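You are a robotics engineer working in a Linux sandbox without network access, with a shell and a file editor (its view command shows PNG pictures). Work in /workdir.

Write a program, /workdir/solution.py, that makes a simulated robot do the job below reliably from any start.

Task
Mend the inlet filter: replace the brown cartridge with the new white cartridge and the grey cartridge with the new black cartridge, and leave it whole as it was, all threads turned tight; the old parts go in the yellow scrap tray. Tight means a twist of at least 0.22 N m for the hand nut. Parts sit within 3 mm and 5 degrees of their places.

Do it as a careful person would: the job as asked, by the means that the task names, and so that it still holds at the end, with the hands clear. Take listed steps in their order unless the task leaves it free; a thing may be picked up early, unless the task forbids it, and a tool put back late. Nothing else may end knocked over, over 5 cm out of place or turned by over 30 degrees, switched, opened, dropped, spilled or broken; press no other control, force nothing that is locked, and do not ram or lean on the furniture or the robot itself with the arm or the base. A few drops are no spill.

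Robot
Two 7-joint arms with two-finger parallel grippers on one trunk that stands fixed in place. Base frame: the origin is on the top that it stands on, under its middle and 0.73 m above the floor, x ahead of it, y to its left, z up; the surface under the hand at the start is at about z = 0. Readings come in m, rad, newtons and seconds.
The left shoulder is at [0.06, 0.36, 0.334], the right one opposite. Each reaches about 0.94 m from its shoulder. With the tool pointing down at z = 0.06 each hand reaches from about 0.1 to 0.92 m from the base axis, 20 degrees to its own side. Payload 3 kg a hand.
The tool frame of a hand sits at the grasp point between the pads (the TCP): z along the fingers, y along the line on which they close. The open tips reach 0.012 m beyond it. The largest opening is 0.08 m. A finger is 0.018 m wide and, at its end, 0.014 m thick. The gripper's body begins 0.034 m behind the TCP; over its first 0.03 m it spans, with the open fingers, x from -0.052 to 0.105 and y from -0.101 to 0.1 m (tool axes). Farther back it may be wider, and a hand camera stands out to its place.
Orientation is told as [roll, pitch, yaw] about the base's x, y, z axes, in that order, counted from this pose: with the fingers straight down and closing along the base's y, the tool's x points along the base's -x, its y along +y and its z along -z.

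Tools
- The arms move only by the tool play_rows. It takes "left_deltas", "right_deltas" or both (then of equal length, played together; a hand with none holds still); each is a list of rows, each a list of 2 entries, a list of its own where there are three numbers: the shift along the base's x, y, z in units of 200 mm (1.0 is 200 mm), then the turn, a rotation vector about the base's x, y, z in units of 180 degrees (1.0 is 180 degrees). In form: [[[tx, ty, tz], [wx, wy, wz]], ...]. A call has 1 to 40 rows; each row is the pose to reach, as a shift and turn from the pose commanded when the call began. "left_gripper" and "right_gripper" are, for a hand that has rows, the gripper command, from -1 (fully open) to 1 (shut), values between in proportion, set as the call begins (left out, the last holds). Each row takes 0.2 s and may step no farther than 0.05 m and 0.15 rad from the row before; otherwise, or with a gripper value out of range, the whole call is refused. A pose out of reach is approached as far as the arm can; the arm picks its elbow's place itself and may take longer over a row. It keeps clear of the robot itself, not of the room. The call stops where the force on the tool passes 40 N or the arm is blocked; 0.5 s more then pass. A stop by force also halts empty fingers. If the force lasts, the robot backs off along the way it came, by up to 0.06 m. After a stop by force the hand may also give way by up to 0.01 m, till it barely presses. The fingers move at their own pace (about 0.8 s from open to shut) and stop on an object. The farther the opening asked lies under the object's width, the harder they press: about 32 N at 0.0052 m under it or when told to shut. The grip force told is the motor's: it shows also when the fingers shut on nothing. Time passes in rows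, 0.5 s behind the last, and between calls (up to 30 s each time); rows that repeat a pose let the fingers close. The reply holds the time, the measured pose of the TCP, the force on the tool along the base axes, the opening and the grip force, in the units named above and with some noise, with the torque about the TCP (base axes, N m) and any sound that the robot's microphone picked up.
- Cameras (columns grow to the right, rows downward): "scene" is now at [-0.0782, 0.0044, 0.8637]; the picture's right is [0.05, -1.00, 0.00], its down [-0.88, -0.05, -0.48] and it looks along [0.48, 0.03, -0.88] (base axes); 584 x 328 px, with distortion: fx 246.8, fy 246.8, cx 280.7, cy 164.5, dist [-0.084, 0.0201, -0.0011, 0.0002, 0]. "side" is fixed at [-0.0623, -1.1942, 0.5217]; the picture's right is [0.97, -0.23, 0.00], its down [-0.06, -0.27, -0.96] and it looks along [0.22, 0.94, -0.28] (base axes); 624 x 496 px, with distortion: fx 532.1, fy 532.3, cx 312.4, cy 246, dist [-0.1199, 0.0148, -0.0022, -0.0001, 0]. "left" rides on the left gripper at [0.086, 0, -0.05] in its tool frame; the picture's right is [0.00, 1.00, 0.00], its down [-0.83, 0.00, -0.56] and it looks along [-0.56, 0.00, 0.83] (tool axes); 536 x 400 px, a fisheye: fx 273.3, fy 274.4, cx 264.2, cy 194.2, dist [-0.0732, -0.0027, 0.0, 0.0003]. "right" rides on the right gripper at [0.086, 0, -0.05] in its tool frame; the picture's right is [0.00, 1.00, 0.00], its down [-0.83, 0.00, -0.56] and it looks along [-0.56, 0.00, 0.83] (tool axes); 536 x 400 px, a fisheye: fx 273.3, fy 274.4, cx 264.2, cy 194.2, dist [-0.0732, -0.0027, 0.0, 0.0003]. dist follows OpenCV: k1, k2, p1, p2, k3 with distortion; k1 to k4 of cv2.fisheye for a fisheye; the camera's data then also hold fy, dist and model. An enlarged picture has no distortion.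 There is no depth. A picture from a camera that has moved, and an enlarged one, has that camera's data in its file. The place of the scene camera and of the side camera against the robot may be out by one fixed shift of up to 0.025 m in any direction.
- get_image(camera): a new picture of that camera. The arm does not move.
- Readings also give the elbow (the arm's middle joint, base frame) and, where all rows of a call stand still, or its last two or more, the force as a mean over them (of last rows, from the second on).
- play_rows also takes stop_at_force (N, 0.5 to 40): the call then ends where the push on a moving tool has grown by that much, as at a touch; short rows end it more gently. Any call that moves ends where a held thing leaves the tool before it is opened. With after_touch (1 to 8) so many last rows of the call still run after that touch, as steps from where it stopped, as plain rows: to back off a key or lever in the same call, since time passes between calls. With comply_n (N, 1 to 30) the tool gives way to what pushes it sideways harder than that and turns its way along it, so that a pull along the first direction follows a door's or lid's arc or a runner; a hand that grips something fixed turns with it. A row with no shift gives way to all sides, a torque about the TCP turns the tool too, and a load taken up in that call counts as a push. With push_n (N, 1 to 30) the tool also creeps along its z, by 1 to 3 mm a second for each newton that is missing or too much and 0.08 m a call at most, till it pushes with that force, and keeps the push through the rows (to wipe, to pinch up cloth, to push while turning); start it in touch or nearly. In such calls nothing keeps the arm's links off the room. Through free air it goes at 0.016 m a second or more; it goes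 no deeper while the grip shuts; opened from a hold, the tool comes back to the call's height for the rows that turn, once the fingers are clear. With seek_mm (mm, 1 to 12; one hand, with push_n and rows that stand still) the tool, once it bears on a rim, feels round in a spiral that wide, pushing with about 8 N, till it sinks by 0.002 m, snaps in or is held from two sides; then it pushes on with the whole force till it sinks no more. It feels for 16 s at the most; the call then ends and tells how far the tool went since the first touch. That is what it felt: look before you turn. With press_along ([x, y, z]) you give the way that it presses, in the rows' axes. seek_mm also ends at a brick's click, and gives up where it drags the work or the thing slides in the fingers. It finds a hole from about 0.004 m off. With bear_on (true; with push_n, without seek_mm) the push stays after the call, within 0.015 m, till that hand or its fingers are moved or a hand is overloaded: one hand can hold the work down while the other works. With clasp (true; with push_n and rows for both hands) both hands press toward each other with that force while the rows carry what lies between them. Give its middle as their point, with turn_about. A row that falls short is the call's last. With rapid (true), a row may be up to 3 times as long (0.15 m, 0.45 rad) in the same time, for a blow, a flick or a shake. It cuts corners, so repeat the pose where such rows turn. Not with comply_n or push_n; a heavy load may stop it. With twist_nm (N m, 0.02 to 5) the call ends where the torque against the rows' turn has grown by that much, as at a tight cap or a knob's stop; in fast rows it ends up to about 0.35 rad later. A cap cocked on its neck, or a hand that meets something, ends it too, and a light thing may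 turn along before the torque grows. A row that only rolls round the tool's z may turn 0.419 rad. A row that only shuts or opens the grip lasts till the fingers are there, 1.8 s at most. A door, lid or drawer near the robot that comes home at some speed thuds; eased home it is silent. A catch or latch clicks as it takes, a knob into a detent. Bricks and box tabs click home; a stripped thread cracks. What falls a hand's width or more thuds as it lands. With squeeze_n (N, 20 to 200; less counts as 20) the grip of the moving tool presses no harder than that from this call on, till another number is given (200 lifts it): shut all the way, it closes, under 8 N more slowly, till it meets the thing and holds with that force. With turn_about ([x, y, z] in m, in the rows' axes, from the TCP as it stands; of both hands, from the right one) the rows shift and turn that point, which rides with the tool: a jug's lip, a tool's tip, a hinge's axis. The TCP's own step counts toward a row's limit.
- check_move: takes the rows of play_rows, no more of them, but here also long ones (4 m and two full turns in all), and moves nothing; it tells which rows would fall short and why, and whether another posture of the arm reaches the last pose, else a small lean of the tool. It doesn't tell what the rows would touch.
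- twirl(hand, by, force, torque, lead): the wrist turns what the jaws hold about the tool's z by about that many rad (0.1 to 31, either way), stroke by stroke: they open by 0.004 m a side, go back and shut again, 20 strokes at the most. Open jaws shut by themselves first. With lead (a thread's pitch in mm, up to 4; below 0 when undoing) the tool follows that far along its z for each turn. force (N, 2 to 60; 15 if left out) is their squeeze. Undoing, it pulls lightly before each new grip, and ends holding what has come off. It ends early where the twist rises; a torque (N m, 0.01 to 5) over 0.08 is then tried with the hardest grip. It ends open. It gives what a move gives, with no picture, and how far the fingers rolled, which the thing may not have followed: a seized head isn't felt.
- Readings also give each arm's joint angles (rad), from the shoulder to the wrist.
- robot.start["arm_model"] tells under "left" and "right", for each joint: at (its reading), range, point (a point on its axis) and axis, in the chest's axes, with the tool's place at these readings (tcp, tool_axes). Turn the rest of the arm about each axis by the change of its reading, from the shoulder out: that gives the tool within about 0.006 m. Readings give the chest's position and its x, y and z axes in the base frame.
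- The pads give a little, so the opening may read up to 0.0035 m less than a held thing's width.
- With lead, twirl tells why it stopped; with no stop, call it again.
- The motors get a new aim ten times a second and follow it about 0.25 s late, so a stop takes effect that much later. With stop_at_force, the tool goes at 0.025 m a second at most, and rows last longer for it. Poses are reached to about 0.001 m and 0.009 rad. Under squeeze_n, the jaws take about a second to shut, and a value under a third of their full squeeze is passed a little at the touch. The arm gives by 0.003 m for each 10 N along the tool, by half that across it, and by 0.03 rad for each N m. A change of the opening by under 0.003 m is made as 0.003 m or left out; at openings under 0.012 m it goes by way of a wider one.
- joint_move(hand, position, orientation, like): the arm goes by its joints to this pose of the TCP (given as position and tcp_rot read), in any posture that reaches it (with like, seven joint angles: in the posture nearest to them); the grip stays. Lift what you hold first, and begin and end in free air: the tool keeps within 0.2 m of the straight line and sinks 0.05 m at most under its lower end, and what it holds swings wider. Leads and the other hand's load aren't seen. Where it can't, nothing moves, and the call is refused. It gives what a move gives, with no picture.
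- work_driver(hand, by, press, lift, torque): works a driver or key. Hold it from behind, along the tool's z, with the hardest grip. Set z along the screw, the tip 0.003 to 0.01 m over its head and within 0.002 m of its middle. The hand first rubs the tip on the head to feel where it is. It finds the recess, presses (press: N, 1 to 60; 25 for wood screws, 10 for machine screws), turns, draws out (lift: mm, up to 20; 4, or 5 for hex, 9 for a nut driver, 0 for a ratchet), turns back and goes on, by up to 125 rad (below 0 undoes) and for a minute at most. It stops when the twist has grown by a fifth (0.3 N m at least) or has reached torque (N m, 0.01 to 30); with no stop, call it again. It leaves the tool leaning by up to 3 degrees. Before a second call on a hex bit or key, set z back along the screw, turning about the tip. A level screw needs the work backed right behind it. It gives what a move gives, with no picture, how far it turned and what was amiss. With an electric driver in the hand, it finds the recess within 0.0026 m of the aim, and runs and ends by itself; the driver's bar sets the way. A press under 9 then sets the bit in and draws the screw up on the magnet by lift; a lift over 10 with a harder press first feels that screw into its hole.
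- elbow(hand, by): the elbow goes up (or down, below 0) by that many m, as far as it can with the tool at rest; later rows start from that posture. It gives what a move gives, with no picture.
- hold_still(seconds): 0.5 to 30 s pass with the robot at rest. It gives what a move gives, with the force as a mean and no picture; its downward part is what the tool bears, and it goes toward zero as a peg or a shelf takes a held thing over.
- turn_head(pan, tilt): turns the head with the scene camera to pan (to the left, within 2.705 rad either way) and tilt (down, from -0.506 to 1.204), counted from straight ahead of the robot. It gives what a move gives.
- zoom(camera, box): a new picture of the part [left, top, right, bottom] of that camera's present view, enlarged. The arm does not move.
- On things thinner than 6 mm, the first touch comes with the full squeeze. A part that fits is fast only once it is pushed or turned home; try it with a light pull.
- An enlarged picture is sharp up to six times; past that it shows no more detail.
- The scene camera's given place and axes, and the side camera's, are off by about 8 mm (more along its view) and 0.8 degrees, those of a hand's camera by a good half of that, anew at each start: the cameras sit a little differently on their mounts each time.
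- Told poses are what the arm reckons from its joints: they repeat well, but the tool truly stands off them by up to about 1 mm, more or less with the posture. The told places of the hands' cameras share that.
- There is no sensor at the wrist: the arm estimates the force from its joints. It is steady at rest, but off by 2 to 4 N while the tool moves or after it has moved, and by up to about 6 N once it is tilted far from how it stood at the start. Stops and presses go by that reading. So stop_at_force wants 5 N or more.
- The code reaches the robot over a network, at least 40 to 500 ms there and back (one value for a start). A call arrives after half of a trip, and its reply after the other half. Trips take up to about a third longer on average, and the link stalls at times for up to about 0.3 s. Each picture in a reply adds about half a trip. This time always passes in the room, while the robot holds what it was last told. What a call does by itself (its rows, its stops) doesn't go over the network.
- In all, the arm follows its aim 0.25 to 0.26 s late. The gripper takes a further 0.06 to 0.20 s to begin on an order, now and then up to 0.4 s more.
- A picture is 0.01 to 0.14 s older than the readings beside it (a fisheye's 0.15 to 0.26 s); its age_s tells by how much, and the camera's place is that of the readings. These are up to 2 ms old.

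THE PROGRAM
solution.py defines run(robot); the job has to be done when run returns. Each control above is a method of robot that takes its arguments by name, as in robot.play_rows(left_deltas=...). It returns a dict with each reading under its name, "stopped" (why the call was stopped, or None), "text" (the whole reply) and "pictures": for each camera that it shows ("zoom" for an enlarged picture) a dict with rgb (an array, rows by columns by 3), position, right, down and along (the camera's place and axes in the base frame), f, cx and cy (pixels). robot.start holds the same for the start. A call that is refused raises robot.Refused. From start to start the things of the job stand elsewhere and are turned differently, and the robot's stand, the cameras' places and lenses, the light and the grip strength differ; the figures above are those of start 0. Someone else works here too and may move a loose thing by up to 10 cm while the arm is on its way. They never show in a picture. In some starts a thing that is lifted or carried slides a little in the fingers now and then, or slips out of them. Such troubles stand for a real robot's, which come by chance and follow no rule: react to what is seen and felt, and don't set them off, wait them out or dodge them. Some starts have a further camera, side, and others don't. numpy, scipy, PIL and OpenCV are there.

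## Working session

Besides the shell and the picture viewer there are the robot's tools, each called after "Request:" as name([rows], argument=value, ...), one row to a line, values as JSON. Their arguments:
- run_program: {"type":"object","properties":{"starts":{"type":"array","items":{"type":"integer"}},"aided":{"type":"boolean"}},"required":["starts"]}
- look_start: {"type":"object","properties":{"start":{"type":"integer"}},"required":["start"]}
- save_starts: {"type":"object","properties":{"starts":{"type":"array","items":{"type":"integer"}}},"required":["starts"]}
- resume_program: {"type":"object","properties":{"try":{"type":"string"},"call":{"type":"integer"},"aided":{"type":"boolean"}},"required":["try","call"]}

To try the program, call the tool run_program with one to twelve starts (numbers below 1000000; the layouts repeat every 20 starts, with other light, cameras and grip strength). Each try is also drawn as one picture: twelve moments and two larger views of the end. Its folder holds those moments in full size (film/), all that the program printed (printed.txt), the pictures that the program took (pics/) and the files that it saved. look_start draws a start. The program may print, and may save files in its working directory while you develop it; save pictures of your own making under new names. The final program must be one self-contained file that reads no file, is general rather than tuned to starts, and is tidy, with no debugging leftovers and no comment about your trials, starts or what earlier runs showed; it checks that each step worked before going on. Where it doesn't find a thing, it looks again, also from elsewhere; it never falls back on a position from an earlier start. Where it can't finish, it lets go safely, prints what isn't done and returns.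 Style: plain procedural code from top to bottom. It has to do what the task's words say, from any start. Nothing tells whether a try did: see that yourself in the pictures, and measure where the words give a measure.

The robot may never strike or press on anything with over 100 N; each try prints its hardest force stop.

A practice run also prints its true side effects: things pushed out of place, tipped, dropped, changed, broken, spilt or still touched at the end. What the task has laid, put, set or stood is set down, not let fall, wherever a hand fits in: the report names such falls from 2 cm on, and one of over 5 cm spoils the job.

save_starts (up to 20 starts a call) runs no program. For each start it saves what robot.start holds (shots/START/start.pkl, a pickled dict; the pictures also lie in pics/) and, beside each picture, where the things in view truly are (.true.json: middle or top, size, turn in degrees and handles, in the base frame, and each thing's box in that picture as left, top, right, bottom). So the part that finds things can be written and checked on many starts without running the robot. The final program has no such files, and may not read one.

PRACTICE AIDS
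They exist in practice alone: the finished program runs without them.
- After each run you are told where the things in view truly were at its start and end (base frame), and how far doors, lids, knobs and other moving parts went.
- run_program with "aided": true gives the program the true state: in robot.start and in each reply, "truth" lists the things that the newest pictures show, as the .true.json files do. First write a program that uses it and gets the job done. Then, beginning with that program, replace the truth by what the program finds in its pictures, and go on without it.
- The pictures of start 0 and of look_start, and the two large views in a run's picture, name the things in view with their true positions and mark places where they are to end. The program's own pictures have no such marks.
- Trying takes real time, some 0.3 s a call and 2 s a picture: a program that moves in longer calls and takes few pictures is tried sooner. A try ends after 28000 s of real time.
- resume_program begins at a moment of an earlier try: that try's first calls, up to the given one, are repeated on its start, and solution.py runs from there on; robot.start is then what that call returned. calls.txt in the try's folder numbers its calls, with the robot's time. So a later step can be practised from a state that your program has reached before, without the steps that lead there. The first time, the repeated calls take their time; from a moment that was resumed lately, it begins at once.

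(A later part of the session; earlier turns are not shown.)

```bash
cd /workdir && wc -l core.py && sed -n 1,420p core.py
```

```text
1064 core.py
"""Mend the inlet filter with the left arm.

The parts are threaded on a tall rod, so they are gripped with the tool leaning: the hand then
passes beside the rod and its camera looks straight down on the part. Only the nut is worked
with the tool upright. A hand pose is (point, heading, lean): the heading is the way the camera
side faces and the fingers lean, in degrees from the base's x. Lengths are in metres.
"""
from types import SimpleNamespace

import cv2
import numpy as np
from scipy.ndimage import gaussian_filter1d
from scipy.optimize import least_squares, minimize
from scipy.spatial.transform import Rotation

UP = np.array([0.0, 0.0, 1.0])
TOOL_AT_REST = np.diag([-1.0, 1.0, -1.0])
SHOULDER = np.array([0.06, 0.36])
CAMERA_IN_TOOL = np.array([0.086, 0.0, -0.05])
ROBOT_POSTS = [(0.06, 0.36, 0.09, 0.6), (0.06, -0.36, 0.09, 0.6), (0.0, 0.0, 0.055, 0.9)]

BOARD_TOP = 0.012
ROD_TOP = 0.156
TRAY_SIZE, TRAY_FLOOR, TRAY_RIM = np.array([0.16, 0.10]), 0.016, 0.034
PITCH_MM = 1.5
RUN_DOWN_TORQUE, TIGHT_TORQUE = 0.3, 0.45
LEAN = 50

# Radius, height, height of the top face in the whole filter, depth of the grip under that face,
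# and the ranges of brightness, red/green and blue/green (logarithms, against the board's grey).
NUT, LID, SLEEVE = "hand nut", "filter lid", "clear sleeve"
ORANGE, STRAINER = "orange cartridge", "strainer disc"
GREY, BROWN, BLACK, WHITE = "grey cartridge", "brown cartridge", "black cartridge", "white cartridge"
PARTS = {name: SimpleNamespace(radius=radius, height=height, seat=seat, depth=depth, colour=np.array(colour))
         for name, radius, height, seat, depth, colour in [
    (NUT, 0.0165, 0.022, 0.164, 0.006, [(-2.0, 0.7), (0.55, 3.0), (-0.45, 0.3)]),
    (LID, 0.0275, 0.018, 0.142, -0.001, [(-1.8, 0.4), (-1.5, -0.12), (0.22, 1.5)]),
    (SLEEVE, 0.0275, 0.090, 0.130, 0.005, [(-0.6, 0.8), (-0.15, 0.3), (-0.45, 0.15)]),
    (ORANGE, 0.0225, 0.020, 0.123, 0.003, [(-1.5, 0.7), (0.33, 1.5), (-3.0, -0.72)]),
    (STRAINER, 0.0225, 0.013, 0.103, -0.002, [(-1.6, 0.6), (-3.0, -0.25), (-0.4, 0.15)]),
    (GREY, 0.0225, 0.022, 0.090, 0.003, [(-0.2, 0.36), (-0.12, 0.12), (-0.25, 0.06)]),
    (BROWN, 0.0225, 0.022, 0.068, 0.001, [(-1.5, 0.35), (0.3, 0.9), (-0.8, -0.3)]),
    (BLACK, 0.0225, 0.022, 0.090, 0.003, [(-2.0, -0.15), (-0.12, 0.17), (-0.2, 0.12)]),
    (WHITE, 0.0225, 0.022, 0.068, 0.001, [(0.33, 2.0), (-0.14, 0.13), (-0.2, 0.1)])]}
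TRAY_COLOUR = np.array([(-1.5, 0.8), (-0.05, 0.36), (-4.0, -0.65)])
PAPER_COLOUR = np.array([(0.12, 2.0), (-0.12, 0.13), (-0.2, 0.1)])
BOARD_COLOUR = np.array([(-0.6, 0.3), (-0.09, 0.09), (-0.12, 0.12)])


class Slipped(Exception):
    """The step went wrong in a way that a fresh look and another try can mend."""


class Stuck(Exception):
    """The job cannot be finished."""


# ---------------------------------------------------------------- geometry

def direction(degrees):
    return np.array([np.cos(np.radians(degrees)), np.sin(np.radians(degrees)), 0.0])


def at_height(point, z):
    return np.array([point[0], point[1], z])


def tool_axes(heading, lean):
    return Rotation.from_euler("yz", [lean, heading - 180], degrees=True).as_matrix() @ TOOL_AT_REST


def circle(centre, radius, count=24):
    return np.array([centre + radius * direction(a) for a in np.arange(count) * 360 / count])


def rectangle(centre, angle, size):
    along, across = direction(angle) * size[0] / 2, direction(angle + 90) * size[1] / 2
    return np.array([centre + along + across, centre - along + across, centre - along - across, centre + along - across])


def outline(corners, gap=0.012):
    """Points along the edges of a closed polygon."""
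    corners = np.array(corners, float)
    return np.vstack([np.linspace(a, b, int(np.linalg.norm(b - a) / gap) + 1, endpoint=False)
                      for a, b in zip(corners, np.roll(corners, -1, axis=0))])


def slab(x, y, z):
    return outline([(x[0], y[0], z), (x[1], y[0], z), (x[1], y[1], z), (x[0], y[1], z)])


def finger_points(opening, side):
    inner, outer = side * opening / 2, side * (opening / 2 + 0.014)
    return np.vstack([slab((-0.009, 0.009), (inner, outer), 0.011), slab((-0.009, 0.009), (inner, outer), -0.009),
                      slab((-0.011, 0.011), (outer, outer + side * 0.013), -0.025),
                      slab((-0.011, 0.011), (outer, outer + side * 0.013), -0.036)])


PALM = np.vstack([slab((-0.022, 0.022), (-0.102, 0.102), -0.036), slab((-0.03, 0.03), (-0.104, 0.104), -0.06),
                  slab((-0.032, 0.032), (-0.11, 0.11), -0.1)])
HAND_BODY = np.vstack(
    [PALM, slab((-0.052, -0.03), (-0.04, 0.04), -0.047), slab((-0.052, -0.03), (-0.04, 0.04), -0.087)]
    + [outline([(0.106, y, -0.07), (0.091, y, -0.049), (0.072, y, -0.062), (0.032, y, -0.085)]) for y in (-0.013, 0, 0.013)]
    + [circle(z * UP, 0.05, 16) for z in (-0.11, -0.15, -0.19, -0.23, -0.27, -0.3)])


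def hand_points(pose, opening):
    local = np.vstack([HAND_BODY, finger_points(opening, 1), finger_points(opening, -1)])
    return pose[0] + local @ tool_axes(pose[1], pose[2]).T


def bearing(point):
    """The heading from a point to the arm's shoulder."""
    return np.degrees(np.arctan2(SHOULDER[1] - point[1], SHOULDER[0] - point[0])) % 360


def within_reach(pose):
    point, heading, lean = pose
    wrist = np.linalg.norm((point - 0.21 * tool_axes(heading, lean)[:, 2])[:2] - SHOULDER)
    return 0.33 < wrist < 0.76 and -121 < heading - bearing(point) < (111 if lean > 20 else 81)


# ---------------------------------------------------------------- what is in the hand's way

def obstacles(job, without=()):
    """Everything on the bench as upright posts: x, y, radius, top."""
    posts = list(ROBOT_POSTS)
    if job.rod is not None:
        x, y = job.rod[:2]
        posts += [(x, y, 0.006, ROD_TOP), (x, y, 0.031, 0.046), (x, y, 0.075, 0.021)]
        posts += [(*(job.rod + s * 0.04 * direction(job.board.angle + 90))[:2], 0.016, 0.038) for s in (-1, 1)]
        posts += [(x, y, PARTS[name].radius, PARTS[name].seat) for name in job.stack if name not in without]
    if job.tray is not None:
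        rim = outline(rectangle(job.tray.centre, job.tray.angle, TRAY_SIZE - 0.004), 0.008)
        posts += [(p[0], p[1], 0.003, TRAY_RIM) for p in rim]
    posts += [(*top[:2], PARTS[name].radius, top[2]) for name, top in job.loose.items() if name not in without]
    return np.array(posts)


def gaps_to_posts(points, posts):
    aside = np.hypot(points[..., :1] - posts[:, 0], points[..., 1:2] - posts[:, 1]) - posts[:, 2]
    above = points[..., 2:] - posts[:, 3]
    return np.where((aside > 0) & (above > 0), np.hypot(aside, above), np.maximum(aside, above)).min(-1)


def gap_to_posts(points, posts):
    return gaps_to_posts(points, posts).min()


def gap_to_leaflet(job, points):
    """The leaflet leans back from a line behind the board."""
    if job.board is None:
        return np.ones(len(points))
    ahead = (points - job.board.centre) @ direction(job.board.angle)
    aside = (points - job.board.centre) @ direction(job.board.angle + 90)
    foot, right, left = job.leaflet
    return np.max([0.9 * (foot + 0.47 * points[..., 2] - ahead), right - aside, aside - left, points[..., 2] - 0.275], axis=0)


def clearance(job, points, posts):
    return min(gap_to_posts(points, posts), gap_to_leaflet(job, points).min())


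def column_points(pose, opening):
    """The hand at a pose and on its way straight down to it."""
    points = hand_points(pose, opening)
    return np.vstack([points, points + 0.02 * UP])


def past_the_ends(job, points):
    """Whether the hand would reach low over the bench beside the board, where other things lie."""
    aside = np.abs((points - job.board.centre) @ direction(job.board.angle + 90))
    return bool(np.any((aside > job.board.size[1] / 2 + 0.015) & (points[:, 2] < 0.085)))


def ranked_poses(job, point, leans, opening, posts, enough=0.016):
    """Poses at a point that leave the hand room, as (merit, pose), the best first."""
    found = []
    for lean in leans:
        for heading in range(-20, 300, 10):
            pose = (point, heading, lean)
            if not within_reach(pose):
                continue
            points = column_points(pose, opening)
            gap = clearance(job, points, posts)
            if gap > 0.004:
                near_robot = max(0.0, 0.05 - gap_to_posts(points, np.array(ROBOT_POSTS)))
                merit = min(gap, enough) - 0.008 * past_the_ends(job, points) - 0.5 * near_robot
                found.append((merit - 2e-5 * abs(heading - bearing(point)) - 1e-4 * abs(lean - leans[0]), pose))
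    return sorted(found, key=lambda entry: -entry[0])


# ---------------------------------------------------------------- moving

def measured(job, hand="left"):
    axes = Rotation.from_euler("xyz", job.now[hand + "_tcp_rot"]).as_matrix() @ TOOL_AT_REST
    return np.array(job.now[hand + "_position"]), axes


def rows_from(start, targets):
    return [[((point - start[0]) / 0.2).tolist(), (Rotation.from_matrix(axes @ start[1].T).as_rotvec() / np.pi).tolist()]
            for point, axes in targets]


def between(start, end, shares):
    return [tuple(a + (b - a) * share for a, b in zip(start, end)) for share in shares]


def eased(start, end):
    """Poses from start to end that begin and end gently."""
    turn = np.radians(abs(end[1] - start[1]) + abs(end[2] - start[2]))
    count = int(1.6 * max(np.linalg.norm(end[0] - start[0]) / 0.04, turn / 0.13)) + 2
    return between(start, end, (1 - np.cos(np.pi * np.arange(1, count + 1) / count)) / 2)


def take_reading(job, reply):
    job.now = reply
    job.aim = measured(job)
    job.pose = (job.aim[0], job.pose[1], job.pose[2])


def play(job, poses, **options):
    """Take the left hand through the poses. Gives the reason if it was stopped on the way."""
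    for first in range(0, len(poses), 40):
        part = poses[first:first + 40]
        targets = [(pose[0], tool_axes(pose[1], pose[2])) for pose in part]
        job.now = job.robot.play_rows(left_deltas=rows_from(job.aim, targets), **options)
        point, axes = measured(job)
        if job.now["stopped"] or "push_n" in options or np.linalg.norm(point - targets[-1][0]) > 0.004:
            misses = [np.linalg.norm(p - point) + 0.1 * np.linalg.norm(a - axes) for p, a in targets]
            job.pose = part[int(np.argmin(misses))]
            take_reading(job, job.now)
            if job.held and ("left the tool" in job.now["text"] or not still_held(job)):
                raise Slipped("it left the fingers")
            return job.now["stopped"] or (None if "push_n" in options else "the arm fell short")
        # The pose that the arm was told is followed here and kept true to the readings.
        drift = Rotation.from_matrix(axes @ targets[-1][1].T).as_rotvec()
        job.aim = (targets[-1][0] + 0.15 * (point - targets[-1][0]), Rotation.from_rotvec(0.15 * drift).as_matrix() @ targets[-1][1])
        job.pose = part[-1]
    if job.held and not still_held(job):
        raise Slipped("it left the fingers")
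    return None


def move(job, *goals):
    poses, start = [], job.pose
    for goal in goals:
        poses += eased(start, goal)
        start = goal
    stopped = play(job, poses + poses[-1:])
    if stopped:
        raise Slipped(stopped)


def shifted(pose, shift):
    return (pose[0] + shift, pose[1], pose[2])


def raised_to(pose, z):
    return (at_height(pose[0], z), pose[1], pose[2])


def feel_to(job, z, force=8.0):
    """Move straight up or down to a height, slowly at the end; stops at a touch. Gives the way left."""
    start, goal = job.pose, raised_to(job.pose, z)
    length = max(abs(z - start[0][2]), 1e-4)
    slow = min(length, 0.006)
    way = np.r_[np.linspace(0, length - slow, int((length - slow) / 0.005) + 2)[1:], np.linspace(length - slow, length, 5)[1:]]
    if play(job, between(start, goal, way / length), stop_at_force=force):
        return abs(job.pose[0][2] - z)
    return 0.0


def carried_points(job, pose):
    points = hand_points(pose, job.opening)
    if job.held is None:
        return points
    part = PARTS[job.held]
    foot = circle((job.depth - part.height) * UP, part.radius, 12)
    return np.vstack([points, pose[0] + foot @ tool_axes(180, job.grip_lean) @ tool_axes(pose[1], pose[2]).T])


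def route(job, goal):
    """Up, across as low as is safe, and down to the goal."""
    posts = obstacles(job)
    for z in np.arange(max(job.pose[0][2], goal[0][2]), 0.45, 0.015):
        start, end = raised_to(job.pose, z), raised_to(goal, z)
        way = between(start, end, np.linspace(0, 1, 2 * len(eased(start, end))))
        gaps = [clearance(job, carried_points(job, pose), posts) for pose in (way[0], way[-1])]
        needed = min(0.012, max(0.004, min(gaps) - 0.002))
        if all(clearance(job, carried_points(job, pose), posts) > needed for pose in way):
            break
    return [start, end, goal]


def reachable(job, goals):
    poses, start = [], job.pose
    for goal in goals:
        poses += between(start, goal, np.arange(1, 7) / 6)
        start = goal
    targets = [(pose[0], tool_axes(pose[1], pose[2])) for pose in poses]
    return "fall short" not in job.robot.check_move(left_deltas=rows_from(job.aim, targets))["text"]


def travel(job, goal):
    legs, last = [], job.pose
    for leg in route(job, goal):
        if leg is goal or np.linalg.norm(leg[0] - last[0]) > 0.002 or leg[1:] != last[1:]:
            legs.append(leg)
            last = leg
    move(job, *legs)


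def first_reachable(job, ranked, hover):
    """The best of the ranked poses that the arm can get to by way of a point above it."""
    for _, pose in ranked[:8]:
        if reachable(job, route(job, shifted(pose, hover * UP)) + [pose]):
            return pose
    return None


def set_opening(job, opening):
    job.opening = opening
    job.now = job.robot.play_rows(left_deltas=[[[0, 0, 0], [0, 0, 0]]] * 2, left_gripper=float(1 - opening / 0.04))


def still_held(job):
    return job.now["left_grip_width"] > job.opening - 0.006


def grip(job, name, depth):
    width = 2 * PARTS[name].radius
    job.now = job.robot.play_rows(left_deltas=[[[0, 0, 0], [0, 0, 0]]] * 4, left_gripper=1.0, squeeze_n=35)
    job.opening = job.now["left_grip_width"]
    if abs(job.opening - width) > 0.004:
        raise Slipped("the fingers did not close on it")
    job.held, job.depth, job.grip_lean = name, depth, job.pose[2]
    print("   grip", name, job.now["time"], job.now["left_position"], job.opening, job.now["left_grip_force"])


def release(job, room=0.016):
    job.held = None
    set_opening(job, min(0.08, job.opening + room))


# ---------------------------------------------------------------- seeing

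def mounted(picture, mount):
    """A picture with the camera's place corrected by the shift and turn of its mount."""
    axes = np.array([picture["right"], picture["down"], picture["along"]], float).T
    return dict(picture, at=np.array(picture["position"], float) + axes @ mount[:3],
                axes=axes @ Rotation.from_rotvec(mount[3:]).as_matrix())


def to_pixels(view, points):
    local = (points - view["at"]) @ view["axes"]
    off = np.hypot(local[..., 0], local[..., 1]) + 1e-12
    angle = np.arctan2(off, local[..., 2])
    scale = angle * (1 + sum(k * angle ** (2 * i + 2) for i, k in enumerate(view["dist"]))) / off
    return np.stack([view["cx"] + view["f"] * scale * local[..., 0], view["cy"] + view["fy"] * scale * local[..., 1]], -1)


def sample(view, points, layer="rgb"):
    pixels = to_pixels(view, points).astype(np.float32)
    return cv2.remap(view[layer].astype(np.float32), pixels[..., 0], pixels[..., 1], cv2.INTER_LINEAR)


def paint(mask, view, points, value):
    hull = cv2.convexHull(np.round(to_pixels(view, points) * 16).astype(np.int32))
    cv2.fillConvexPoly(mask, hull, value, shift=4)


def look(job):
    """A picture from the left hand, with a mask of what the hand itself leaves free."""
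    view = mounted(job.robot.get_image(camera="left")["pictures"]["left"], job.mount)
    rows, columns = np.indices(view["rgb"].shape[:2])
    free = (np.hypot(columns - view["cx"], rows - view["cy"]) < 0.93 * view["f"]).astype(np.uint8)
    point, axes = measured(job)
    for side in (1, -1):
        paint(free, view, point + finger_points(job.now["left_grip_width"], side) @ axes.T, 0)
    for y in np.arange(-0.11, 0.11, 0.02):
        paint(free, view, point + slab((-0.03, 0.024), (y, y + 0.02), -0.036) @ axes.T, 0)
        paint(free, view, point + outline([(0.024, y, -0.036), (0.024, y + 0.02, -0.036), (0.03, y + 0.02, -0.09), (0.03, y, -0.09)]) @ axes.T, 0)
    view["free"] = cv2.erode(free, np.ones((7, 7), np.uint8))
    if job.board is not None:
        board = job.board
        spots = np.array([outline(rectangle(board.centre, board.angle, board.size * share), 0.01)[::1] for share in (0.9,)])
        spots = np.concatenate([board.centre + (spots - board.centre) * share for share in (1, 0.8, 0.6, 0.4)])
        seen = sample(view, spots)[sample(view, spots, "free") > 0.99]
        if len(seen) > 20:
            job.grey = np.median(seen, axis=0)
    view["grey"] = job.grey
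    return view


def tints(view, colours):
    """Brightness, red/green and blue/green against the board's grey, as logarithms."""
    logs = np.log((colours + 4) / (view["grey"] + 4))
    return np.stack([logs.mean(-1), logs[..., 0] - logs[..., 1], logs[..., 2] - logs[..., 1]], -1)


def matches(view, colours, ranges):
    values = tints(view, colours)
    return np.all((values > ranges[:, 0]) & (values < ranges[:, 1]), axis=-1)


def grid(centre, half_x, half_y, cell):
    x, y = np.meshgrid(np.arange(-half_x, half_x, cell), np.arange(-half_y, half_y, cell), indexing="ij")
    return centre + np.stack([x, y, 0 * x], -1)


def blobs(mask):
    """The connected patches of a mask, the largest first."""
    count, labels, stats, _ = cv2.connectedComponentsWithStats(cv2.morphologyEx(mask.astype(np.uint8), cv2.MORPH_OPEN, np.ones((3, 3))))
    return [labels == 1 + k for k in np.argsort(-stats[1:count, cv2.CC_STAT_AREA])[:8]]


def box_round(points):
    """Middle, angle of the short side and (short, long) size of the smallest box round level points."""
    (x, y), (a, b), angle = cv2.minAreaRect((points[:, :2] * 1000).astype(np.float32))
```

```bash
cd /workdir && sed -n 420,800p core.py
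```

```text
    (x, y), (a, b), angle = cv2.minAreaRect((points[:, :2] * 1000).astype(np.float32))
    angle += 0 if a < b else 90
    return np.array([x / 1000, y / 1000, points[0, 2]]), (angle + 90) % 180 - 90, np.array(sorted([a, b])) / 1000


def fit_rim(view, centre, radius, reach=0.005, grow=0.0015):
    """Fit a level circle to the edges near the given one: centre, radius, share that fits, edge points."""
    centre = np.array(centre, float)
    spokes = circle(np.zeros(3), 1.0, 120)
    terms, each = np.c_[spokes[:, :2], np.ones(120)], np.arange(120)
    pixel = np.linalg.norm(centre - view["at"]) / view["f"]
    step = pixel / 3
    for reach, grow in ((reach, grow), (2 * pixel, min(grow, pixel))):
        half = int((1.5 * reach + grow) / step) + 12
        strip = sample(view, centre + (radius + step * np.arange(-half, half + 1))[None, :, None] * spokes[:, None, :])
        edge = np.linalg.norm(gaussian_filter1d(np.log(strip + 30), 2.0, axis=1, order=1), axis=2)
        shifts, growths = (np.linspace(-span, span, 2 * int(span / pixel + 1.5) + 1) for span in (reach, grow))
        tries = np.stack(np.meshgrid(shifts, shifts, growths), -1).reshape(-1, 3)
        index = np.round(tries @ terms.T / step).astype(int) + half
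        best = np.argmax(np.sqrt(edge)[each, index].sum(1))
        window = index[best][:, None] + np.arange(-5, 6)
        peak = window[each, np.take_along_axis(edge, window, 1).argmax(1)]
        low, mid, high = (edge[each, peak + k] for k in (-1, 0, 1))
        found = (peak - half + np.clip(0.5 * (high - low) / np.maximum(2 * mid - low - high, 1e-6), -1, 1)) * step
        change = tries[best]
        for _ in range(8):
            weight = 1 / np.sqrt(1 + ((found - terms @ change) / (0.4 * pixel)) ** 2)
            change = np.linalg.lstsq(terms * weight[:, None], found * weight, rcond=None)[0]
        good = np.abs(found - terms @ change) < 0.7 * pixel
        points = centre + (radius + found)[:, None] * spokes
        centre[:2] += change[:2]
        radius += change[2]
    return centre, radius, good.mean(), points[good]


def coloured_band(name):
    """Between which shares of its radius a part's face has its colour: the strainer is mesh inside a ring."""
    return (0.89, 0.97) if name == STRAINER else (0.47, 0.83)


def colour_share(view, name, top):
    """How much of the part's top face, taken to be at this place, has the part's colour."""
    rings = np.array([circle(top, PARTS[name].radius * share) for share in np.linspace(*coloured_band(name), 3)])
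    return matches(view, sample(view, rings), PARTS[name].colour).mean()


def spot_part(view, name, near, half_x, half_y, allowed=None):
    """Search a level patch for the part's round top face. Gives its place and a score from 0 to 1."""
    part, cell = PARTS[name], 0.001
    radius, drop = clearest_circle(name)
    points = grid(near, half_x + 0.03, half_y + 0.03, cell)
    colours, free = sample(view, points - drop * UP), sample(view, points - drop * UP, "free") > 0.99
    smooth = cv2.GaussianBlur(np.log(colours + 10), (0, 0), max(1.0, 0.8 * (view["at"][2] - near[2]) / view["f"] / cell))
    slope = np.gradient(smooth, axis=0) + 1j * np.gradient(smooth, axis=1)
    power = (np.abs(slope) ** 2).sum(-1)
    lines = (slope ** 2).sum(-1) / (power + 4 * np.median(power[free]) + 1e-9) * free if free.any() else 0 * power
    x, y = np.mgrid[-30:31, -30:31] * cell
    distance, doubled = np.hypot(x, y), 2 * np.arctan2(y, x)

    def mean_over(values, kernel, weights=1.0):
        return cv2.filter2D(values.astype(np.float32), -1, (kernel * weights / kernel.sum()).astype(np.float32), borderType=cv2.BORDER_CONSTANT)

    def roundness(radius):
        ring = np.exp(-((distance - radius) / cell) ** 2)
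        return mean_over(lines.real, ring, np.cos(doubled)) + mean_over(lines.imag, ring, np.sin(doubled))

    face = (distance > coloured_band(name)[0] * part.radius) & (distance < coloured_band(name)[1] * part.radius)
    inner = {NUT: part.radius, SLEEVE: part.radius}.get(name, 0.0065)
    score = (0.7 * roundness(radius) + 0.3 * roundness(inner)) * mean_over(matches(view, colours, part.colour) & free, face)
    score *= (np.abs(points[..., 0] - near[0]) < half_x) & (np.abs(points[..., 1] - near[1]) < half_y)
    if allowed is not None:
        score *= allowed(points)
    best = np.unravel_index(np.argmax(score), score.shape)
    return points[best], score[best]


def red_patch(view, near, half):
    """The middle of the nut's outline at about the height of near, or None."""
    points = grid(near, half, half, 0.0005 if half < 0.1 else 0.001)
    red = matches(view, sample(view, points), PARTS[NUT].colour) & (sample(view, points, "free") > 0.99)
    for patch in blobs(red):
        centre, _, size = box_round(points[patch])
        if 0.026 < size[0] and size[1] < 0.052:
            return points[patch].mean(0)
    return None


def clearest_circle(name):
    """Radius, and depth under the top face, of the edge that shows best from above."""
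    part = PARTS[name]
    return (part.radius - 0.003, part.height) if name == SLEEVE else (part.radius, 0.0)


def measure_top(view, name, near, half=0.02):
    """The middle of a part's top face, seen from about straight above; None if it is not there."""
    if name == NUT:
        top = red_patch(view, near - 0.002 * UP, half + 0.025)
        return None if top is None else at_height(top, near[2])
    top, score = spot_part(view, name, near, half, half)
    if score < 0.25:
        return None
    radius, drop = clearest_circle(name)
    centre, found, share, _ = fit_rim(view, top - drop * UP, radius, 0.002)
    return centre + drop * UP if share > 0.5 and abs(found - radius) < 0.0013 else None


def camera_over(point, z, heading, lean=LEAN):
    """The pose, at a height, that has the camera straight above a point."""
    return (at_height(point - tool_axes(heading, lean) @ CAMERA_IN_TOOL, z), heading, lean)


def find_board(view):
    """The grey board under the filter: middle, angle and size."""
    points = grid(np.array([0.33, 0.0, BOARD_TOP]), 0.35, 0.6, 0.002)
    colours = cv2.GaussianBlur(sample(view, points), (0, 0), 1.0)
    patches = blobs(matches(view, colours, BOARD_COLOUR) & (sample(view, points, "free") > 0.99))
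    if not patches:
        return None
    centre, angle, size = box_round(points[patches[0]])
    return SimpleNamespace(centre=centre, angle=angle, size=size) if 0.2 < size[0] < 0.4 and size[1] > 0.5 else None


def find_leaflet(view, board):
    """How far behind the board's middle the leaflet's foot is, and its right and left ends."""
    ahead, aside = np.arange(board.size[0] / 2 + 0.01, board.size[0] / 2 + 0.11, 0.002), np.arange(-0.45, 0.45, 0.005)
    points = (at_height(board.centre, 0.003) + ahead[:, None, None] * direction(board.angle)
              + aside[None, :, None] * direction(board.angle + 90))
    paper = matches(view, sample(view, points), PAPER_COLOUR) & (sample(view, points, "free") > 0.99)
    wide = paper.sum(1) > 20
    if not wide.any():
        return board.size[0] / 2 + 0.01, -0.45, 0.45
    first = np.argmax(wide)
    ends = aside[paper[first + 8:first + 25].sum(0) > 4] if paper[first + 8:first + 25].any() else aside
    middle = (ends.min() + ends.max()) / 2
    half = max(0.22, 0.43 - np.ptp(ends) / 2, np.ptp(ends) / 2)
    return ahead[first] - 0.004, middle - half, middle + half


def find_tray(view, near, half, blocked=None):
    """Fit the tray's outline to the yellow in the picture; None if it does not fit."""
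    free = view["free"].copy()
    for points in blocked or ():
        paint(free, view, points, 0)
    yellow = matches(view, cv2.GaussianBlur(view["rgb"].astype(np.float32), (0, 0), 0.8), TRAY_COLOUR) & (free > 0)
    points = grid(at_height(near, TRAY_RIM), half, half, 0.002)
    worth = np.where(yellow, 1.0, -0.7) * free

    def covered(guess):
        mask = np.zeros(free.shape, np.uint8)
        centre = at_height(guess, TRAY_RIM)
        paint(mask, view, np.vstack([outline(rectangle(centre, guess[2] * 500, TRAY_SIZE)),
                                     outline(rectangle(at_height(centre, BOARD_TOP), guess[2] * 500, TRAY_SIZE - 0.006))]), 1)
        return mask > 0

    best = None
    for patch in blobs(sample(dict(view, yellow=yellow), points, "yellow") > 0.5)[:3]:
        centre, angle, _ = box_round(points[patch])
        for turn in (90, 0):
            guess = np.r_[centre[:2], (angle + turn) / 500]
            fit = minimize(lambda guess: -worth[covered(guess)].sum(), guess, method="Nelder-Mead",
                           options={"initial_simplex": guess + np.vstack([np.zeros(3), 0.012 * np.eye(3)]), "xatol": 3e-4, "fatol": 5})
            inside = covered(fit.x)
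            around = (cv2.dilate(inside.astype(np.uint8), np.ones((15, 15))) > 0) & ~inside & (free > 0)
            merit = yellow[inside].sum() / max(free[inside].sum(), 1) - 2 * yellow[around].sum() / max(around.sum(), 1)
            if free[inside].sum() > 0.4 * inside.sum() and merit > 0.72 and (best is None or merit > best[0]):
                best = (merit, SimpleNamespace(centre=at_height(fit.x, TRAY_FLOOR), angle=fit.x[2] * 500))


# ---------------------------------------------------------------- finding things

SURVEY_POINTS = [(0.36, 0.05), (0.36, 0.2), (0.36, -0.12), (0.28, 0.0), (0.44, 0.05)]


def survey(job, number=0):
    """A picture of the whole board from high up."""
    x, y = SURVEY_POINTS[number % len(SURVEY_POINTS)]
    travel(job, (np.array([x, y, 0.36]), 180 if y < 0.1 else 160, 28))
    set_opening(job, 0.08)
    return look(job)


def open_ground(job, points):
    """Where a loose part can lie: clear of the leaflet, the robot and the filter's nest."""
    ground = gap_to_leaflet(job, points * [1, 1, 0]) > 0.008
    for x, y, radius, _ in ROBOT_POSTS + [(*job.rod[:2], 0.045, 0)]:
        ground &= np.hypot(points[..., 0] - x, points[..., 1] - y) > radius + 0.01
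    return ground


def spot_loose(job, view, name):
    near = at_height(job.board.centre, BOARD_TOP + PARTS[name].height)
    top, score = spot_part(view, name, near, 0.3, 0.5, lambda points: open_ground(job, points))
    print("   spot", name, np.round(top, 3), round(float(score), 2))
    return top if score > 0.25 else None


def note_board(job, view):
    board = find_board(view)
    if board is not None:
        job.leaflet, job.board = find_leaflet(view, board), board
    return board is not None


def find_filter(job):
    """Find the board and, by its red nut, the filter."""
    for number in range(len(SURVEY_POINTS)):
        view = survey(job, number)
        middle = grid(np.array([0.3, 0.0, BOARD_TOP]), 0.1, 0.25, 0.01)
        job.grey = view["grey"] = np.median(sample(view, middle).reshape(-1, 3), axis=0)
        nut = red_patch(view, at_height(job.board.centre, PARTS[NUT].seat - 0.006), 0.1) if note_board(job, view) else None
        if nut is not None:
            job.rod = at_height(nut, ROD_TOP)
            return
    raise Stuck("the filter was not found")


def find_supplies(job):
    """Find the tray and the new cartridges."""
    for number in range(len(SURVEY_POINTS)):
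        view = survey(job, number)
        if number == 0:
            note_board(job, view)
        job.tray = job.tray or find_tray(view, job.board.centre, 0.45)
        for name in (WHITE, BLACK):
            top = job.loose[name] if name in job.loose else spot_loose(job, view, name)
            if top is not None:
                job.loose[name] = top
        if job.tray and len(job.loose) == 2:
            return
    raise Stuck("the tray and the new cartridges were not all found")


def calibrate(job):
    """Find how the camera sits on the hand from views of the lid's rim, and with it the rod's place."""
    rim_z, views = PARTS[LID].seat - 0.001, []

    def misses(guess):
        out = [guess[:3] / 0.006, guess[3:6] / 0.006, [(guess[8] - PARTS[LID].radius + 0.0001) / 0.0002]]
        for picture, rays in views:
            view = mounted(picture, guess[:6])
            ways = rays @ view["axes"].T
            points = view["at"] + ways * (rim_z - view["at"][2]) / ways[:, 2:]
            out.append((np.linalg.norm(points[:, :2] - guess[6:8], axis=1) - guess[8]) / 0.0003 / np.sqrt(len(rays) / 2))
        return np.concatenate(out)

    for count, (heading, lean, z) in enumerate([(170, 50, 0.3), (190, 50, 0.21), (140, 50, 0.21), (100, 35, 0.27), (60, 50, 0.21),
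                                                (90, 50, 0.21), (120, 50, 0.25), (160, 35, 0.24), (100, 50, 0.3)]):
        travel(job, camera_over(job.rod, z, heading, lean))
        view = look(job)
        nut = red_patch(view, at_height(job.rod, PARTS[NUT].seat - 0.002), 0.06)
        if nut is None:
            continue
        guess = view["at"] + (nut - view["at"]) * (rim_z - view["at"][2]) / (nut[2] - view["at"][2])
        _, _, share, points = fit_rim(view, guess, PARTS[LID].radius, 0.003, 0.002)
        if share > 0.6:
            views.append((view, (points - view["at"]) @ view["axes"]))
            fit = least_squares(misses, np.r_[job.mount, job.rod[:2], PARTS[LID].radius], x_scale=1e-3).x
            job.mount, job.rod = fit[:6], at_height(fit[6:8], ROD_TOP)
        if len(views) >= 6:
            print("   calibrated", np.round(fit * 1000, 2))
            return
    raise Stuck("the filter's lid could not be measured")


def locate(job, name):
    """Bring the note of a loose part's place up to date, from a look straight down on it."""
    for number in range(len(SURVEY_POINTS) + 1):
        if name in job.loose:
            for _ in range(3):
                near = job.loose[name]
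                travel(job, viewpoint(job, near))
                view = look(job)
                top = measure_top(view, name, near, 0.012)
                if top is not None:
                    job.loose[name] = top
                    return top
                top, score = spot_part(view, name, near, 0.12, 0.12, lambda points: open_ground(job, points))
                print("   moved?", name, np.round(top, 3), round(float(score), 2))
                if score < 0.25:
                    break
                job.loose[name] = top
        top = spot_loose(job, survey(job, number), name)
        if top is None:
            job.loose.pop(name, None)
        else:
            job.loose[name] = top
    raise Stuck("the %s was not found" % name)


def viewpoint(job, top):
    """A pose with the camera straight above a point, as low as there is room."""
    posts = obstacles(job)
    for z in np.arange(top[2] + 0.045, 0.33, 0.03):
        for heading in sorted(range(0, 280, 20), key=lambda h: abs(h - (job.pose[1] + bearing(top)) / 2)):
            pose = camera_over(top, z, heading)
            if within_reach(pose) and clearance(job, column_points(pose, 0.08), posts) > 0.015:
                return pose
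    raise Stuck("a part lies out of reach")


def look_at_rod(job, name):
    """Look down the rod: note where it is, and tell whether this part is the top one, on its seat."""
    part = PARTS[name]
    travel(job, camera_over(job.rod, 0.2 if name == NUT else 0.175, job.rod_heading))
    view = look(job)
    if name == NUT:
        top = measure_top(view, NUT, at_height(job.rod, part.seat), 0.01)
        if top is not None:
            job.rod = at_height(top, ROD_TOP)
        return top is not None
    tip, radius, share, _ = fit_rim(view, job.rod - 0.001 * UP, 0.005, 0.003, 0.0004)
    if share > 0.6:
        job.rod = at_height(tip, ROD_TOP)
    top, rim, fits, _ = fit_rim(view, at_height(job.rod, part.seat), part.radius, 0.002, 0.0008)
    print("   rod", name, np.round(tip * 1000, 1), round(radius * 1000, 2), round(share, 2), "top", np.round((top - tip)[:2] * 1000, 1), round(rim * 1000, 2), round(fits, 2), round(colour_share(view, name, top), 2))
    return fits > 0.45 and abs(rim - part.radius) < 0.002 and (name == SLEEVE or colour_share(view, name, top) > 0.6)


def in_hand(job):
    """Where the held part's axis is from the grasp point, with the tool leaning as at the grip."""
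    radius, drop = clearest_circle(job.held)
    point = measured(job)[0]
    centre, found, share, _ = fit_rim(look(job), point + (job.depth - drop) * UP, radius, 0.004, 0.0015)
    offset = (centre - point) * [1, 1, 0] @ Rotation.from_euler("z", job.pose[1], degrees=True).as_matrix()
    print("   in hand", job.held, np.round(offset[:2] * 1000, 2), round((found - radius) * 1000, 2), round(share, 2), job.now["left_grip_width"], job.now["left_grip_force"])
    return offset


# ---------------------------------------------------------------- the steps

def stow_right_arm(job):
    start = measured(job, "right")
    for goal in (at_height(start[0], 0.45), np.array([0.45, -0.58, 0.45])):
        count = int(np.linalg.norm(goal - start[0]) / 0.035) + 1
        targets = [(start[0] + (goal - start[0]) * k / count, start[1]) for k in range(1, count + 1)]
        job.now = job.robot.play_rows(right_deltas=rows_from(start, targets))
        start = measured(job, "right")
    if start[0][1] > -0.5:
        raise Stuck("the right arm could not be moved aside")


def lean_for(name):
    return 0 if name == NUT else LEAN


def grip_point(name, top):
    return top - PARTS[name].depth * UP


def wide_for(name):
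    return 2 * PARTS[name].radius + 0.016


def choose_rod_heading(job):
    point = at_height(job.rod, PARTS[WHITE].seat)
    posts = obstacles(job, without=job.stack)
    posts = posts[np.hypot(*(posts[:, :2] - job.rod[:2]).T) > 0.001]
    ranked = ranked_poses(job, point, [LEAN], 0.07, posts, 0.03)
    ranked.sort(key=lambda entry: -entry[0] + 1e-4 * abs(entry[1][1] - 100))
    if not ranked:
        raise Stuck("there is no room for the hand at the filter")
    job.rod_heading = ranked[0][1][1]


def tray_poses(job, name, depth, side, posts):
    """Ranked poses that lay a part in one half of the tray; the hand leans less to clear the rim."""
    part, ranked = PARTS[name], []
    top = job.tray.centre + side * 0.034 * direction(job.tray.angle)
    if any(np.linalg.norm((other - top)[:2]) < 2 * part.radius + 0.004 for other in job.loose.values()):
        return []
    for lean in (42, 36, 30):
        tilt = np.radians(LEAN - lean)
        z = TRAY_FLOOR + (part.height - depth) * np.cos(tilt) + part.radius * np.sin(tilt) + 0.001
        ranked += [(merit - 2e-4 * (LEAN - lean), pose)
                   for merit, pose in ranked_poses(job, at_height(top, z), [lean], 2 * part.radius + 0.007, posts)]
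    return sorted(ranked, key=lambda entry: -entry[0])


def work_to_come(job, name):
    """For each grip still to come, the poses that would do: their merits and the hand's low points."""
```

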